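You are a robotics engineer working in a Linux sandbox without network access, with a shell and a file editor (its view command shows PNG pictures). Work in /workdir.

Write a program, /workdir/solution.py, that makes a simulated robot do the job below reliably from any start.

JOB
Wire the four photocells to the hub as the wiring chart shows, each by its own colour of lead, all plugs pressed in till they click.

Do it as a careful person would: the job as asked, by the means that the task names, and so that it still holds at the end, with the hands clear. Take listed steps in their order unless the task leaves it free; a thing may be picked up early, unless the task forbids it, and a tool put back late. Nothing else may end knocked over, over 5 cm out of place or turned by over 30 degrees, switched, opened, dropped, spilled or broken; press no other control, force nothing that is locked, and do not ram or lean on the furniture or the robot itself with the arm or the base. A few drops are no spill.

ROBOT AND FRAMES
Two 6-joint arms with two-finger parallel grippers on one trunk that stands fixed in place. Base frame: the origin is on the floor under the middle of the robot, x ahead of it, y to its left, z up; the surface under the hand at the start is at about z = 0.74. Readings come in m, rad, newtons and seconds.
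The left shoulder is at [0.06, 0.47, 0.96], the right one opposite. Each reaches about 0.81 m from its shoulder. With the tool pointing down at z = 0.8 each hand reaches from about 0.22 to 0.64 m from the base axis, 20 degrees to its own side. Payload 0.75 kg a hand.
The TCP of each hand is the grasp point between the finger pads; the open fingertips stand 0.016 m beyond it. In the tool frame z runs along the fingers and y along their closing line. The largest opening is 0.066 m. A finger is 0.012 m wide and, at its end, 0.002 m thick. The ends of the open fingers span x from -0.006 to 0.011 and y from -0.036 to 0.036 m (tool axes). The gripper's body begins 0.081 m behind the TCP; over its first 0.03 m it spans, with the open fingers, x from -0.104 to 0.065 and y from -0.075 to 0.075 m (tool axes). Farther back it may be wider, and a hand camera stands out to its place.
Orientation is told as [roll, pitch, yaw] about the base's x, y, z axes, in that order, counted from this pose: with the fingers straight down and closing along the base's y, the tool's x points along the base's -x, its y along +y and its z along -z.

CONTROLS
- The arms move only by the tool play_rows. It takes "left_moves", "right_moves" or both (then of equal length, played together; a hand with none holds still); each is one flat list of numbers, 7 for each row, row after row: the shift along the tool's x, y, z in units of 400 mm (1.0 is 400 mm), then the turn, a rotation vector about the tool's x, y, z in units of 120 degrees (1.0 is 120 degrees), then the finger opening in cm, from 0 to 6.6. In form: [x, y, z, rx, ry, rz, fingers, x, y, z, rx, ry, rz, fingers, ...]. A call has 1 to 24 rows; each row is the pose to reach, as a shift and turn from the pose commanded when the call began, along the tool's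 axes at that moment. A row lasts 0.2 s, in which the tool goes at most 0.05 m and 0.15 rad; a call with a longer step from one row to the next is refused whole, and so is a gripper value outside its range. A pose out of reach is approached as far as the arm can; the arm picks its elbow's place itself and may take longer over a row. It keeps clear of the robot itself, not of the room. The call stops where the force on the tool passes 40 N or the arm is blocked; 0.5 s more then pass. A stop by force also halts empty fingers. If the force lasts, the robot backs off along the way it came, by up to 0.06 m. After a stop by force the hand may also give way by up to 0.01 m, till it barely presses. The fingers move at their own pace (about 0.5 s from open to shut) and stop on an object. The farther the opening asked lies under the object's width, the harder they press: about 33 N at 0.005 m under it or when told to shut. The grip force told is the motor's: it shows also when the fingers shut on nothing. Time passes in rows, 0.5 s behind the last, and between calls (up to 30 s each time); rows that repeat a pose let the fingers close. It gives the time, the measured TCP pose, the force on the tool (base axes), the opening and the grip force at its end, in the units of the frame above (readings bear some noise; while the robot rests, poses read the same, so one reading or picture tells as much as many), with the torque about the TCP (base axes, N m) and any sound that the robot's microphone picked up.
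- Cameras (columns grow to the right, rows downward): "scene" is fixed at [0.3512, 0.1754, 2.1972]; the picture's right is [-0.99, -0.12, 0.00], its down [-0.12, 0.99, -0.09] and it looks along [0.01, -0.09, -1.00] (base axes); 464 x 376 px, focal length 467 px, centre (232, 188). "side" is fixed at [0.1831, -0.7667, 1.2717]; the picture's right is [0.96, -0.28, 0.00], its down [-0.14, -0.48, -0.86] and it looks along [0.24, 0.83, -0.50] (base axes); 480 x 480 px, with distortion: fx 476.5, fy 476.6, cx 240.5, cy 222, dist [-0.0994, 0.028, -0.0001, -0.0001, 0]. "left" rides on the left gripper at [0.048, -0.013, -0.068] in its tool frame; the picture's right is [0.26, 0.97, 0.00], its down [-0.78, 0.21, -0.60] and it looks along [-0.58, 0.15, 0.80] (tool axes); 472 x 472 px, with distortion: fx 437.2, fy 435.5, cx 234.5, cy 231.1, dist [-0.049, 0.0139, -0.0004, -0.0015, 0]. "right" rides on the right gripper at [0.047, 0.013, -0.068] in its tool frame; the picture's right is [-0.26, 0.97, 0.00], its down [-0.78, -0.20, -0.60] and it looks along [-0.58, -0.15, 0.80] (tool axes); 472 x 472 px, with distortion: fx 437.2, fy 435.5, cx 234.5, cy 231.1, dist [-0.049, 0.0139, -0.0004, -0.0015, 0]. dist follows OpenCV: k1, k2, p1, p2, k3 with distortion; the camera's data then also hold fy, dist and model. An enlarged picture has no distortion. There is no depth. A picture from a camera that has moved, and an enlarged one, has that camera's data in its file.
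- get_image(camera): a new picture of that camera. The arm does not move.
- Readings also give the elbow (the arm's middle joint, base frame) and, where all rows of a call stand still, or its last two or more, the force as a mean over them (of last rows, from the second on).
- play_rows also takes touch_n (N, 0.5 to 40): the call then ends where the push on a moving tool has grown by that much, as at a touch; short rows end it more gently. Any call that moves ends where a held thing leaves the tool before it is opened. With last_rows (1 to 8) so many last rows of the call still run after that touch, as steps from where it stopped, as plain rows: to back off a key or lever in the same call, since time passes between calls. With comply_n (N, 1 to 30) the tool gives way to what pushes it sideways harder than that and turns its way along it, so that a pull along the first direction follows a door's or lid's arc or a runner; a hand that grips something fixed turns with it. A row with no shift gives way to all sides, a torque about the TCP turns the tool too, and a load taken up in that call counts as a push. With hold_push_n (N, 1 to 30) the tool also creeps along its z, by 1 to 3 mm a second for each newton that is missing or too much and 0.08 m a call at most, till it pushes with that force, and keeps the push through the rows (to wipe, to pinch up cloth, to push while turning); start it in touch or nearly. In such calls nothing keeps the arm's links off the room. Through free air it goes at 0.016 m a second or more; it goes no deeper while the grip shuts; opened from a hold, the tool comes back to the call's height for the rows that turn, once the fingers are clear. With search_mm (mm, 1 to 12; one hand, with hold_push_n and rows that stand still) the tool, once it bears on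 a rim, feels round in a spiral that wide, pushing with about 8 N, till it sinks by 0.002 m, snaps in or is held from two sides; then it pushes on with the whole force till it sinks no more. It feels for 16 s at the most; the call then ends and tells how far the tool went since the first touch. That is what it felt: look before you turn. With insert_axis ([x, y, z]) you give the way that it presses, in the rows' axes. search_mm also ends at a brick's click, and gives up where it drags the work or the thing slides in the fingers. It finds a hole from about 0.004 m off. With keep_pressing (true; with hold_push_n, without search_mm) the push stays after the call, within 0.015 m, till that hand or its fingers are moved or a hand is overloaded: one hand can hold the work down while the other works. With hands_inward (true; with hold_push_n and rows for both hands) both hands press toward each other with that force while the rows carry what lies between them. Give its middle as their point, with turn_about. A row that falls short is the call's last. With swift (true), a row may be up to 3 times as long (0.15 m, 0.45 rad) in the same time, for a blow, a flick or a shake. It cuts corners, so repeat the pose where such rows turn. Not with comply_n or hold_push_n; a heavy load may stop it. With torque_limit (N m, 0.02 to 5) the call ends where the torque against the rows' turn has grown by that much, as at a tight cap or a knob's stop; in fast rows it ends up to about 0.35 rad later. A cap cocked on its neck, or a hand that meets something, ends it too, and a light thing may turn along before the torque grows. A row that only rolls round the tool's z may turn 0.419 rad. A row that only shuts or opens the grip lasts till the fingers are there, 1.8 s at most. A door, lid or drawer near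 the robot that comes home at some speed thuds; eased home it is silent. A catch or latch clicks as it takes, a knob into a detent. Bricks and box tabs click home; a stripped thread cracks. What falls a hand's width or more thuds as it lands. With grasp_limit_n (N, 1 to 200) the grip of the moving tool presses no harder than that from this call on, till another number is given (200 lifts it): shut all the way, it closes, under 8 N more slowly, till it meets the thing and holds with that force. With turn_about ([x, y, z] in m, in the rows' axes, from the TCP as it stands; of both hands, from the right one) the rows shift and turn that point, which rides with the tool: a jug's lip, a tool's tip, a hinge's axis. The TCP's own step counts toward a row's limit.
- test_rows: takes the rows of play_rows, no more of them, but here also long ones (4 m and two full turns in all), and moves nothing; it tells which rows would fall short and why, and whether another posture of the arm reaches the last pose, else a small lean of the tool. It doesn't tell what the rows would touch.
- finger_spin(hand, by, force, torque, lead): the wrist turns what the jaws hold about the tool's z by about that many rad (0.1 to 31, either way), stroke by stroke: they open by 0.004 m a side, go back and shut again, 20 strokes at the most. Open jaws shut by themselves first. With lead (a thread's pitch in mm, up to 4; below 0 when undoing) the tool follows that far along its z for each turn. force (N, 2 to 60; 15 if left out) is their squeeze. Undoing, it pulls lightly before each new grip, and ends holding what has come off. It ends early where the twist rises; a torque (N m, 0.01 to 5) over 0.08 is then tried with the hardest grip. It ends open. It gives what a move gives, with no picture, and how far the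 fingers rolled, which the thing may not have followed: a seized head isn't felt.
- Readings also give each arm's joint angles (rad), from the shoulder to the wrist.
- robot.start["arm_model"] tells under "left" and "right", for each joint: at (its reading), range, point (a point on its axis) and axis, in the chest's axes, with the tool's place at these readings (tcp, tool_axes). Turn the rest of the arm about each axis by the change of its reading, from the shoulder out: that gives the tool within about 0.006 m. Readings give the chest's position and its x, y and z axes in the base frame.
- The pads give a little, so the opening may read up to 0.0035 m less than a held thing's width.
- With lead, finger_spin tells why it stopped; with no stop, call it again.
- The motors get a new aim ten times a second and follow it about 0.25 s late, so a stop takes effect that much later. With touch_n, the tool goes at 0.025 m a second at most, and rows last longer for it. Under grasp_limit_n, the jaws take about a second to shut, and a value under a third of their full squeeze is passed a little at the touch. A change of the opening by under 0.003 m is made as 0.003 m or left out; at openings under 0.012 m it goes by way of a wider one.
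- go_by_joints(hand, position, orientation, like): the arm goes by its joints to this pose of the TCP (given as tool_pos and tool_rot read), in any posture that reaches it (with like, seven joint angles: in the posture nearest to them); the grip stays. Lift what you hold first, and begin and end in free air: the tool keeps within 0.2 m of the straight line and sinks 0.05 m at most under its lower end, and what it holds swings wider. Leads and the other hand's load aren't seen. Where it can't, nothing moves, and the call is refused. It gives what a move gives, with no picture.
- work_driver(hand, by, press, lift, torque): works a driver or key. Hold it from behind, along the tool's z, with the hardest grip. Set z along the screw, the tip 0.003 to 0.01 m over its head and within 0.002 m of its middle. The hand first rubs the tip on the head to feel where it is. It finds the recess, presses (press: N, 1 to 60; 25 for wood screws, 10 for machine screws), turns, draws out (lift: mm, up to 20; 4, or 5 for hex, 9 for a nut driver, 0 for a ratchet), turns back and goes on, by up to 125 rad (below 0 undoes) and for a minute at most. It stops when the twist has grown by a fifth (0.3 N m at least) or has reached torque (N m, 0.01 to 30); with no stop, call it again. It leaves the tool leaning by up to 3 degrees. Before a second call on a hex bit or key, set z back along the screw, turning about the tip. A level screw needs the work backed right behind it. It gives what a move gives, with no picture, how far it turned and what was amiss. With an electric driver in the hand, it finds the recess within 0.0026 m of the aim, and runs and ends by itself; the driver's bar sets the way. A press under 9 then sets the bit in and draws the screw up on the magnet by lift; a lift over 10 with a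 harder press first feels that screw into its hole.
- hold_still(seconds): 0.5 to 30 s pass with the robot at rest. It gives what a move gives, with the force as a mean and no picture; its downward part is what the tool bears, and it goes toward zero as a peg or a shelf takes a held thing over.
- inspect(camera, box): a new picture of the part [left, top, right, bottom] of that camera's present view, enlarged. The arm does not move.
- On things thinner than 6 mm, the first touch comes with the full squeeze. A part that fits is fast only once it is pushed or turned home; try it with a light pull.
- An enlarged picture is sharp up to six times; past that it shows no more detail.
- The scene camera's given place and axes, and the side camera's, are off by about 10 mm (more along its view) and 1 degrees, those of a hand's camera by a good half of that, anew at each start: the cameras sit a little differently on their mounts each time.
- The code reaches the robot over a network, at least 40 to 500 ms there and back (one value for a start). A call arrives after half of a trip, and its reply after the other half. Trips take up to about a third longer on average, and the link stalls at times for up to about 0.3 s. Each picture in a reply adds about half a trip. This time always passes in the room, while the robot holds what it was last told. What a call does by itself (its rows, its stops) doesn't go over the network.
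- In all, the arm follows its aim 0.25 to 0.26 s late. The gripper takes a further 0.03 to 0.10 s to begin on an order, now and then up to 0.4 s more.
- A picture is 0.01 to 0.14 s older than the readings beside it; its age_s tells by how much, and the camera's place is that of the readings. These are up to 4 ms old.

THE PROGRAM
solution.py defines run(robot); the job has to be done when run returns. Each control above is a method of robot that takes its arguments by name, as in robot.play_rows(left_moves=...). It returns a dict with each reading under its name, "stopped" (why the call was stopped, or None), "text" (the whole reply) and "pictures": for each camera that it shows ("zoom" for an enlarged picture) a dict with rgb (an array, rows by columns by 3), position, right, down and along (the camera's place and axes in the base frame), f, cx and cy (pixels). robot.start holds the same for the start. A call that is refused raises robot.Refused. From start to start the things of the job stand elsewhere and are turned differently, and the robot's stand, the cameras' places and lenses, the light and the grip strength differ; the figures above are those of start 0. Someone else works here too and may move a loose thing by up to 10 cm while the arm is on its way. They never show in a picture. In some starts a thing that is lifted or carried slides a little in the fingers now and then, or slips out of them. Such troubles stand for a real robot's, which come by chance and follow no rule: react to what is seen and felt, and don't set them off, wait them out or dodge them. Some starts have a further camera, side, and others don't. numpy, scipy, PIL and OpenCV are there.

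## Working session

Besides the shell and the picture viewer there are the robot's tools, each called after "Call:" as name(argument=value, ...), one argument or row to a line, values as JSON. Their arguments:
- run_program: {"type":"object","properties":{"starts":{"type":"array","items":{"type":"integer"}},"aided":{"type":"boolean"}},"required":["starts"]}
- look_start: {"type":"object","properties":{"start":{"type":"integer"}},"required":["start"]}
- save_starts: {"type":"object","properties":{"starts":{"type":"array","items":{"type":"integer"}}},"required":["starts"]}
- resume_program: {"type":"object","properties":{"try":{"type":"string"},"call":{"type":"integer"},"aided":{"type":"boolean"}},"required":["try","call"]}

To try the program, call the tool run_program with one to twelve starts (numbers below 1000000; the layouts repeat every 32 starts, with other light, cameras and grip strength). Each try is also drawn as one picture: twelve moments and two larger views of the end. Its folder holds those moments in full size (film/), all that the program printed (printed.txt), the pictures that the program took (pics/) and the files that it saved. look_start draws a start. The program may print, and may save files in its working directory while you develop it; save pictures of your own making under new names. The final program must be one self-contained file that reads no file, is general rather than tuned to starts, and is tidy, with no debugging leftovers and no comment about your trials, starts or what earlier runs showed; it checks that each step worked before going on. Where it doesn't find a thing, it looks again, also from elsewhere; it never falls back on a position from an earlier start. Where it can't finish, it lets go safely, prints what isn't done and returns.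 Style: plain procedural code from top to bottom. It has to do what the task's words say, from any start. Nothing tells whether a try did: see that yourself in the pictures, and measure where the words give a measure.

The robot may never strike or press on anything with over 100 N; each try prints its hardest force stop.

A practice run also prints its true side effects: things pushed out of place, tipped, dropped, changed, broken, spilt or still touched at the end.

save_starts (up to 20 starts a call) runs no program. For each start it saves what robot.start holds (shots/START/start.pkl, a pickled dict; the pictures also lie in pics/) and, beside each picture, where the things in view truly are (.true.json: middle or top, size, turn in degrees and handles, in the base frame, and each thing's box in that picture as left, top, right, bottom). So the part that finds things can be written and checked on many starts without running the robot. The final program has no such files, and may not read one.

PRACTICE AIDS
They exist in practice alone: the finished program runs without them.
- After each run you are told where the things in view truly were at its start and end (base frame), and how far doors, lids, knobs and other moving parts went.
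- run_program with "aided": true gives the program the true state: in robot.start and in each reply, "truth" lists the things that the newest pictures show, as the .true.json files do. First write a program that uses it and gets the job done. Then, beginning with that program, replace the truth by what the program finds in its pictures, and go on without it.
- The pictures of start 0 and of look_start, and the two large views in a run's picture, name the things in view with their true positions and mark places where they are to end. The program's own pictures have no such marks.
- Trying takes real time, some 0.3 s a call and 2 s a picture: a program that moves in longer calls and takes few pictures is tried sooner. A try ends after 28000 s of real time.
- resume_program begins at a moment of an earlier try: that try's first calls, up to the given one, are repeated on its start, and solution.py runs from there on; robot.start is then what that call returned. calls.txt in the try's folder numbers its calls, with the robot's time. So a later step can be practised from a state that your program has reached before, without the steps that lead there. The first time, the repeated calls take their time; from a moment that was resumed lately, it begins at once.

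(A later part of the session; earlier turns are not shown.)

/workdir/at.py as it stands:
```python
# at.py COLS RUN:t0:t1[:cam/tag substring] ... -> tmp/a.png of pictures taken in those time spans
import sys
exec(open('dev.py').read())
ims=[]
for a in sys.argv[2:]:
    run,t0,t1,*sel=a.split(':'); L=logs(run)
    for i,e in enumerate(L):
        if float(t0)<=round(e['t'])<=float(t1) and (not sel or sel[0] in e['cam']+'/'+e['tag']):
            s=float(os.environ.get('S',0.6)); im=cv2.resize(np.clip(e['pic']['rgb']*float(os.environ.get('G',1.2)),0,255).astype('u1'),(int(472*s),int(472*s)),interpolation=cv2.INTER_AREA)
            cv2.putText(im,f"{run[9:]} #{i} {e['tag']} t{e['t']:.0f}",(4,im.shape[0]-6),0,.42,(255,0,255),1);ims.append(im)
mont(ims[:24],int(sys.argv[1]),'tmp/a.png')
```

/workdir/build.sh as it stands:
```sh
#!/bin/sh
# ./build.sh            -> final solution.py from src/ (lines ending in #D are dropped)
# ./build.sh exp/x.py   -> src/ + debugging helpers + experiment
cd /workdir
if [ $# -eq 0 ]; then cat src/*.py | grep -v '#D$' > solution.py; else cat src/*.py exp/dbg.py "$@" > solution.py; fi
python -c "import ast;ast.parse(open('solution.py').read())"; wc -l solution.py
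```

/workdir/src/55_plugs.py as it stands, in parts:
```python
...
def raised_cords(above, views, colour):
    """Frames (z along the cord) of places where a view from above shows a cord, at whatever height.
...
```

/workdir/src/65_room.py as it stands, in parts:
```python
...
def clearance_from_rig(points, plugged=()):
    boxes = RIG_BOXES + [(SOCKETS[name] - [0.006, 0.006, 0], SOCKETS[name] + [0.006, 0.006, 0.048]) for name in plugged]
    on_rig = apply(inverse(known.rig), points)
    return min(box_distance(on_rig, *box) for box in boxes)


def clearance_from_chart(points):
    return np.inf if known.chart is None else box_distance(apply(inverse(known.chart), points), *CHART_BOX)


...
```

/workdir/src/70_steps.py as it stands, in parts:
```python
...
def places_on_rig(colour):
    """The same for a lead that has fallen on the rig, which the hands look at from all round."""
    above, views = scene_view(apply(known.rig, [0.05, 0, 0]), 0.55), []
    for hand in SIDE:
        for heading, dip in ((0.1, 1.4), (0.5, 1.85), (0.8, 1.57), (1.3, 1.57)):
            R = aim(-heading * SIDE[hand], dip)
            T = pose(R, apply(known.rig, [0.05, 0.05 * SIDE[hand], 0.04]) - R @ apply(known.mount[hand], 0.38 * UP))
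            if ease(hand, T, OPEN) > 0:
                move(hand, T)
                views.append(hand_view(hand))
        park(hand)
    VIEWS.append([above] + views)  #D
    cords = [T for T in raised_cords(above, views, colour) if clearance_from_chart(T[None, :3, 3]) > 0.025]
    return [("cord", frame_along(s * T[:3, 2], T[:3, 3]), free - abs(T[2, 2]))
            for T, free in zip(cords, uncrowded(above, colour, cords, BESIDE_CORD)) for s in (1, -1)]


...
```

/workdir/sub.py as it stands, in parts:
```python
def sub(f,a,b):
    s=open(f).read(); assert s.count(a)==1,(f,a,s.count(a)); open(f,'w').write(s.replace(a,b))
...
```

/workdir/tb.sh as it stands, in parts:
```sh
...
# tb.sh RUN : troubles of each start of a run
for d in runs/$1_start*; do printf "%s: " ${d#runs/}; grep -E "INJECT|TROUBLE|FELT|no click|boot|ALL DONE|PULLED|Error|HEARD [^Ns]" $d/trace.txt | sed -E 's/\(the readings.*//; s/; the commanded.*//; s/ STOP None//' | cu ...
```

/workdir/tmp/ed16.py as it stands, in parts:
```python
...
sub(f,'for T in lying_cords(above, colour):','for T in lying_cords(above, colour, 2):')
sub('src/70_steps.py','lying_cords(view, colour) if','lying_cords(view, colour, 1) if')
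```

View /workdir/tmp/a.png

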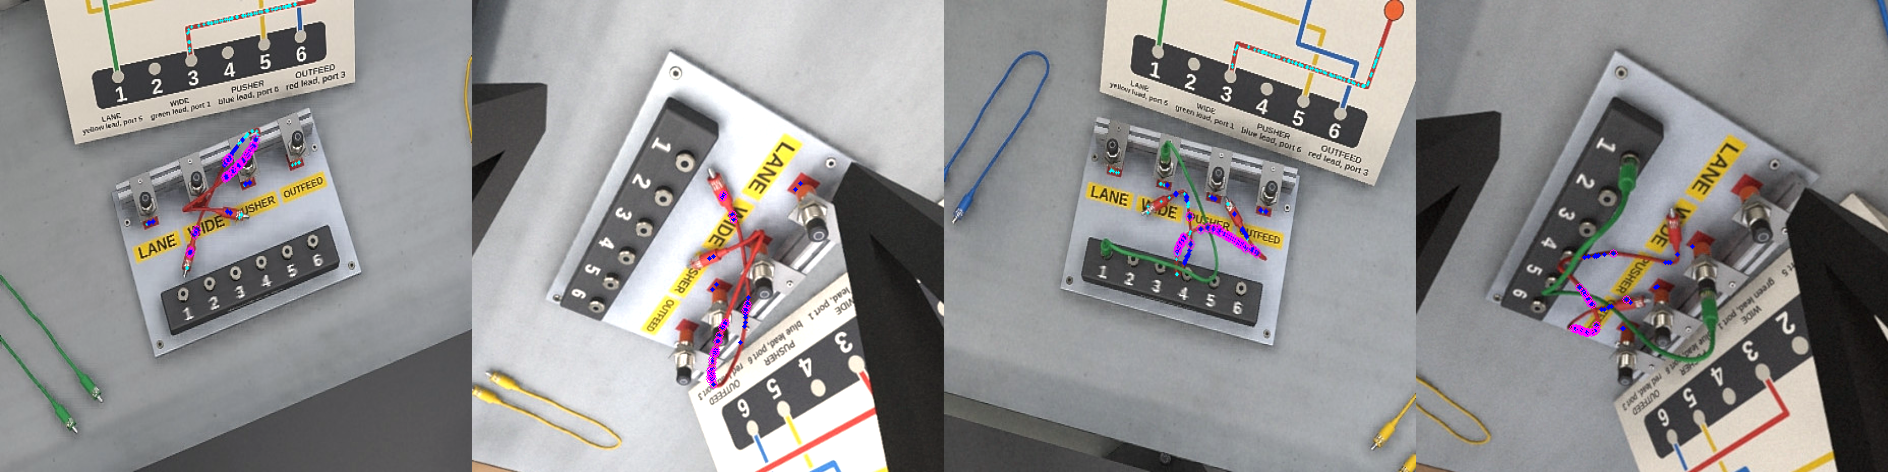

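```bash
cd /workdir && cat > tmp/ed17.py <<'E'
from sub import *
sub('src/70_steps.py','''    cords = [T for T in raised_cords(above, views, colour) if clearance_from_chart(T[None, :3, 3]) > 0.025]
''','''    cords = [T for T in raised_cords(above, views, colour)
             if clearance_from_rig(T[None, :3, 3]) > 0.006 and clearance_from_chart(T[None, :3, 3]) > 0.025]
''')
E
PYTHONPATH=$PYTHONPATH:. python tmp/ed17.py; ./build.sh exp/e25.py
```

```text
2208 solution.py
```

Call:
run_program(
  starts=[12,14,15],
  aided=true,
)

```text
start 12: the program ran to its end; ended at 959 s after 454 calls; force stops 2, the hardest at 40 N; side effects: yellow cell lead is still touched; picture: runs/054_start12/film.png
truly, at the start (base frame, m): yellow lead middle [0.414, -0.465, 0.743]; yellow plug middle [0.301, -0.405, 0.746], turned -107.0 degrees; yellow plug middle [0.287, -0.451, 0.746], turned -107.0 degrees; green lead middle [0.4, 0.259, 0.743]; green plug middle [0.277, 0.222, 0.746], turned -63.0 degrees; green plug middle [0.299, 0.18, 0.746], turned -63.0 degrees; blue lead middle [0.44, 0.421, 0.743]; blue plug middle [0.317, 0.387, 0.746], turned -63.0 degrees; blue plug middle [0.338, 0.344, 0.746], turned -63.0 degrees; red lead middle [0.396, -0.264, 0.743]; red plug middle [0.269, -0.26, 0.746], turned -81.0 degrees; red plug middle [0.276, -0.307, 0.746], turned -81.0 degrees; wiring chart middle [0.653, -0.105, 0.873], turned -98.0 degrees
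truly, at the end (base frame, m): yellow lead middle [0.371, 0.309, 1.261]; yellow plug middle [0.376, 0.298, 1.13], turned 165.0 degrees; yellow plug middle [0.387, 0.31, 1.146], turned -140.0 degrees; green lead middle [0.362, -0.053, 0.849]; green plug middle [0.462, -0.033, 0.838], turned 72.0 degrees; green plug middle [0.35, 0.025, 0.801], turned 109.0 degrees; blue lead middle [0.44, 0.421, 0.743]; blue plug middle [0.317, 0.387, 0.746], turned -63.0 degrees; blue plug middle [0.338, 0.344, 0.746], turned -63.0 degrees; red lead middle [0.396, -0.264, 0.743]; red plug middle [0.269, -0.26, 0.746], turned -81.0 degrees; red plug middle [0.276, -0.307, 0.746], turned -81.0 degrees; wiring chart middle [0.653, -0.105, 0.873], turned -98.0 degrees

start 14: the program ran to its end; ended at 899 s after 465 calls; force stops 0; side effects: yellow cell lead is still touched; picture: runs/054_start14/film.png
truly, at the start (base frame, m): yellow lead middle [0.472, -0.282, 0.743]; yellow plug middle [0.357, -0.329, 0.746], turned -61.0 degrees; yellow plug middle [0.376, -0.369, 0.746], turned -56.0 degrees; green lead middle [0.421, 0.387, 0.745]; green plug middle [0.301, 0.348, 0.746], turned -64.0 degrees; green plug middle [0.321, 0.305, 0.746], turned -62.0 degrees; blue lead middle [0.435, 0.463, 0.744]; blue plug middle [0.303, 0.458, 0.746], turned -79.0 degrees; blue plug middle [0.323, 0.412, 0.746], turned -80.0 degrees; red lead middle [0.423, -0.175, 0.743]; red plug middle [0.325, -0.089, 0.746], turned -121.0 degrees; red plug middle [0.305, -0.133, 0.746], turned -120.0 degrees
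truly, at the end (base frame, m): yellow lead middle [0.374, 0.306, 1.244]; yellow plug middle [0.377, 0.292, 1.071], turned -79.0 degrees; yellow plug middle [0.379, 0.3, 1.214], turned -32.0 degrees; green lead middle [0.472, 0.202, 0.855]; green plug middle [0.401, 0.175, 0.802], turned 51.0 degrees; green plug middle [0.512, 0.117, 0.837], turned -85.0 degrees; blue lead middle [0.433, 0.43, 0.743]; blue plug middle [0.303, 0.458, 0.747], turned -79.0 degrees; blue plug middle [0.332, 0.322, 0.747], turned -51.0 degrees; red lead middle [0.423, -0.175, 0.743]; red plug middle [0.325, -0.089, 0.746], turned -121.0 degrees; red plug middle [0.305, -0.133, 0.746], turned -120.0 degrees

start 15: the program ran to its end; ended at 901 s after 563 calls; force stops 0; side effects: yellow cell lead is still touched; picture: runs/054_start15/film.png
truly, at the start (base frame, m): yellow lead middle [0.442, -0.349, 0.743]; yellow plug middle [0.352, -0.258, 0.746], turned -125.0 degrees; yellow plug middle [0.325, -0.297, 0.746], turned -125.0 degrees; green lead middle [0.369, 0.368, 0.743]; green plug middle [0.24, 0.37, 0.746], turned -80.0 degrees; green plug middle [0.249, 0.323, 0.746], turned -80.0 degrees; blue lead middle [0.47, 0.435, 0.743]; blue plug middle [0.347, 0.469, 0.746], turned -94.0 degrees; blue plug middle [0.343, 0.421, 0.746], turned -94.0 degrees; red lead middle [0.429, -0.059, 0.743]; red plug middle [0.299, -0.07, 0.746], turned -64.0 degrees; red plug middle [0.32, -0.113, 0.746], turned -64.0 degrees; wiring chart middle [0.641, 0.047, 0.873], turned -90.0 degrees
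truly, at the end (base frame, m): yellow lead middle [0.346, 0.349, 1.271]; yellow plug middle [0.357, 0.343, 1.11], turned -93.0 degrees; yellow plug middle [0.361, 0.321, 1.215], turned -169.0 degrees; green lead middle [0.426, 0.173, 0.843]; green plug middle [0.462, 0.167, 0.838], turned -47.0 degrees; green plug middle [0.35, 0.225, 0.802], turned 82.0 degrees; blue lead middle [0.47, 0.436, 0.743]; blue plug middle [0.347, 0.469, 0.747], turned -95.0 degrees; blue plug middle [0.343, 0.422, 0.747], turned -94.0 degrees; red lead middle [0.429, -0.059, 0.743]; red plug middle [0.299, -0.07, 0.746], turned -64.0 degrees; red plug middle [0.32, -0.113, 0.746], turned -64.0 degrees; wiring chart middle [0.641, 0.047, 0.873], turned -90.0 degrees
```

```bash
cd /workdir && for d in runs/054_start*; do echo "== $d"; awk '/MARK dropped/{p=1} /STEP/{p=0} p' $d/trace.txt | grep -E "MARK|pick (l|r)|TROUBLE|GOT|FELT|pop|PULLED" | awk '{k=$0; sub(/^[0-9]+ /,"",k)} k!=last{print} {last=k}' | sed -E 's/\(the readings.*//' | cut -c1-110; done
```

```text
== runs/054_start12
161 MARK dropped
200 pick right cord [ 0.4596 -0.07    0.8155] [-0.4134  0.9017  0.1267] 1.873
244 GOT {'left': None, 'right': 'cord'} 0
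268 MARK dropped
307 pick left cord [ 0.515  -0.0057  0.8035] [ 0.1264 -0.992   0.    ] 1.361
335 TROUBLE stopped in row 11 (left hand): the force on the tool passed its limit at 40 N 
717 MARK dropped
758 pick right cord [ 0.5449 -0.1779  0.8025] [0.3453 0.9385 0.    ] 2.0
824 GOT {'left': None, 'right': 'cord'} 0
848 MARK dropped
890 pick left cord [0.4248 0.0948 0.7535] [ 0.8853 -0.4609 -0.0618] 1.562
958 GOT {'left': 'cord', 'right': None} 0
== runs/054_start14
152 MARK dropped
152 pick left cord [0.4436 0.2575 0.7425] [-0.1623 -0.9867 -0.    ] 0.6
159 pick left cord [0.4423 0.2577 0.7425] [-0.1795 -0.9838 -0.    ] 0.6
193 GOT {'left': 'cord', 'right': None} 0
214 MARK dropped
248 pick left cord [0.4348 0.1684 0.7765] [ 0.9601 -0.2719  0.0649] 1.935
292 GOT {'left': 'cord', 'right': None} 0
610 MARK dropped
646 pick left cord [ 0.4551 -0.0117  0.7545] [ 0.0387 -0.9992  0.    ] 0.653
660 TROUBLE the left hand does not get down to the yellow lead
716 pick right cord [0.4571 0.0128 0.7545] [0.1711 0.9853 0.    ] 0.687
781 GOT {'left': None, 'right': 'cord'} 1
805 MARK dropped
840 pick left cord [0.4135 0.1108 0.8075] [-0.5339  0.8456 -0.    ] 2.0
898 GOT {'left': 'cord', 'right': None} 0
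== runs/054_start15
135 MARK dropped
135 pick left cord [0.3359 0.35   0.7425] [-0.3294  0.9442 -0.    ] 0.764
141 pick left cord [0.3359 0.354  0.7425] [-0.276   0.9612 -0.    ] 0.748
168 GOT {'left': 'cord', 'right': None} 0
186 MARK dropped
211 pick left cord [0.3911 0.157  0.7755] [ 0.9427 -0.0322 -0.3321] 1.668
249 GOT {'left': 'cord', 'right': None} 0
722 MARK dropped
751 pick left cord [0.3134 0.0983 0.7915] [-0.5542  0.8324 -0.    ] 2.0
804 GOT {'left': 'cord', 'right': None} 0
822 MARK dropped
849 pick left cord [0.4895 0.1974 0.8085] [-0.8064 -0.5334 -0.2552] 1.745
901 GOT {'left': 'cord', 'right': None} 0
```

```bash
cd /workdir && awk '$1>=300 && $1<=420' runs/054_start12/trace.txt | grep -v hanging | sed -E 's/\(the readings.*//' | cut -c1-150 | head -30; grep -E "^(64[0-9]|65[0-9]|660) " runs/054_start14/trace.txt | cut -c1-120; S=0.75 PYTHONPATH=$PYTHONPATH:. python at.py 5 054_start12:266:270:dropped 054_start12:308:400 054_start14:608:611:dropped 054_start14:650:661
```

```text
307 pick left cord [ 0.515  -0.0057  0.8035] [ 0.1264 -0.992   0.    ] 1.361
316 pick left cord [ 0.515  -0.0057  0.8035] [ 0.1264 -0.992   0.    ] 1.361
324 pick error [-0.0005 -0.0007  0.0047] [-4.9, 3.5, 2.7]
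327 grip left cord 2.6 32.9
331 grip left cord 2.6 33.2
335 HEARD None STOP stopped in row 11 (left hand): the force on the tool passed its limit at 40 N 
335 TROUBLE stopped in row 11 (left hand): the force on the tool passed its limit at 40 N 
337 grip left cord 2.6 32.7
337 grip right None 65.8 0.1
338 grip left cord 2.6 32.9
338 grip right None 65.8 0.2
341 HEARD None STOP stopped in row 10 (left hand): the force on the tool passed its limit at 40 N 
349 STEP green ['left', 'right'] {'left': None, 'right': None} ['WIDE', 'port 1']
349 pick left neck [0.3576 0.2102 0.7425] [-0.9247 -0.3807 -0.    ] 2.0
357 pick left neck [0.3574 0.2101 0.7425] [-0.9151 -0.4033 -0.    ] 2.0
363 pick error [-0.001   0.0001  0.0002] [-2.2, 0.8, 2.5]
366 grip left neck 2.1 32.8
371 grip left neck 2.1 32.8
393 grip left neck 2.1 33.3
393 moved red [np.int64(0), np.int64(0)]
393 moved blue [np.int64(0), np.int64(0)]
393 moved yellow [np.int64(0), np.int64(0)]
393 STEP green ['left', 'right'] {'left': 'neck', 'right': None} ['WIDE', 'port 1']
406 grip left neck 2.1 32.8
408 grip left neck 2.1 32.9
411 grip left neck 2.1 33.3
416 grip left neck 2.1 33.0
419 grip left neck 2.1 32.7
646 pick left cord [ 0.4551 -0.0117  0.7545] [ 0.0387 -0.9992  0.    ] 0.653
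654 pick left cord [ 0.4551 -0.0117  0.7545] [ 0.0387 -0.9992  0.    ] 0.653
660 pick error [ 0.0008 -0.002   0.0078] [-0.1, 1.0, 1.8]
660 TROUBLE the left hand does not get down to the yellow lead
```

View /workdir/tmp/a.png

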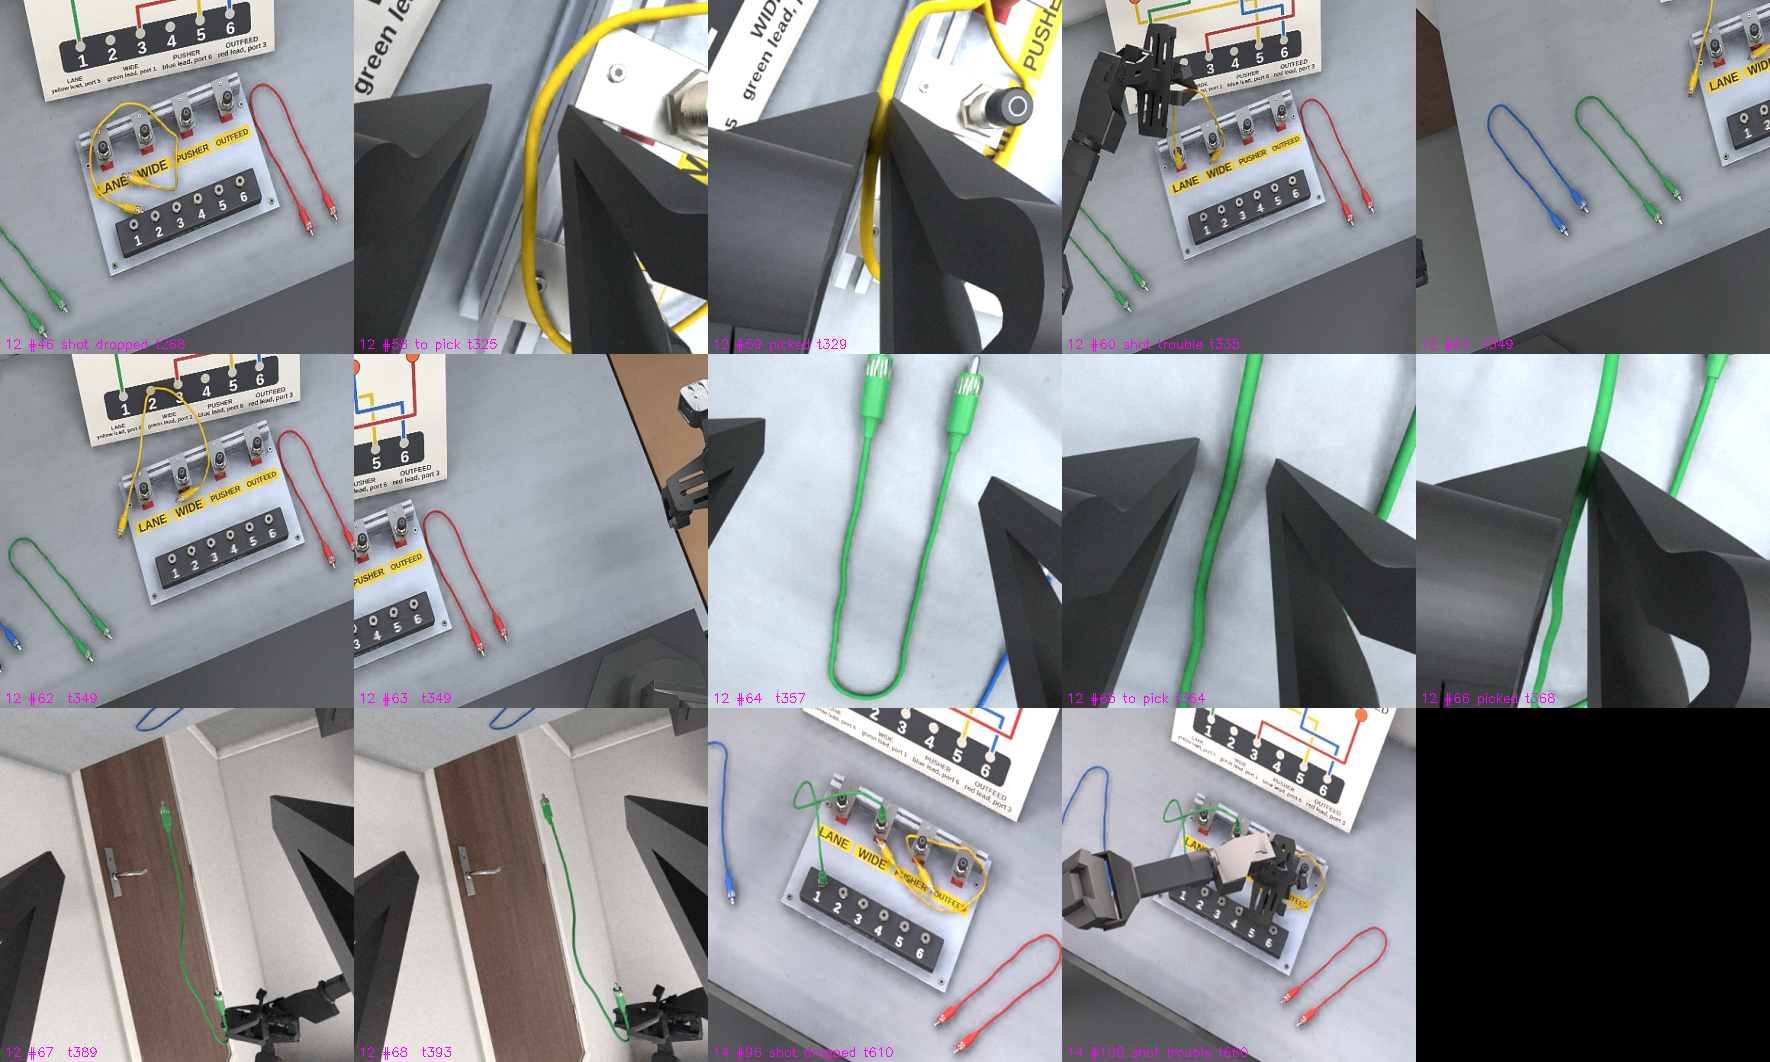

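```bash
cd /workdir && wc -l src/*.py && ls runs | tail -5
```

```text
   25 src/00_head.py
   66 src/10_geometry.py
  223 src/20_arm.py
  168 src/30_pictures.py
   36 src/40_fingers.py
   28 src/45_cameras.py
  103 src/50_rig.py
   47 src/52_chart.py
  250 src/55_plugs.py
  125 src/60_survey.py
  180 src/65_room.py
  504 src/70_steps.py
  136 src/75_plugging.py
  198 src/80_job.py
 2089 total
053_start8
053_start9
054_start12
054_start14
054_start15
```

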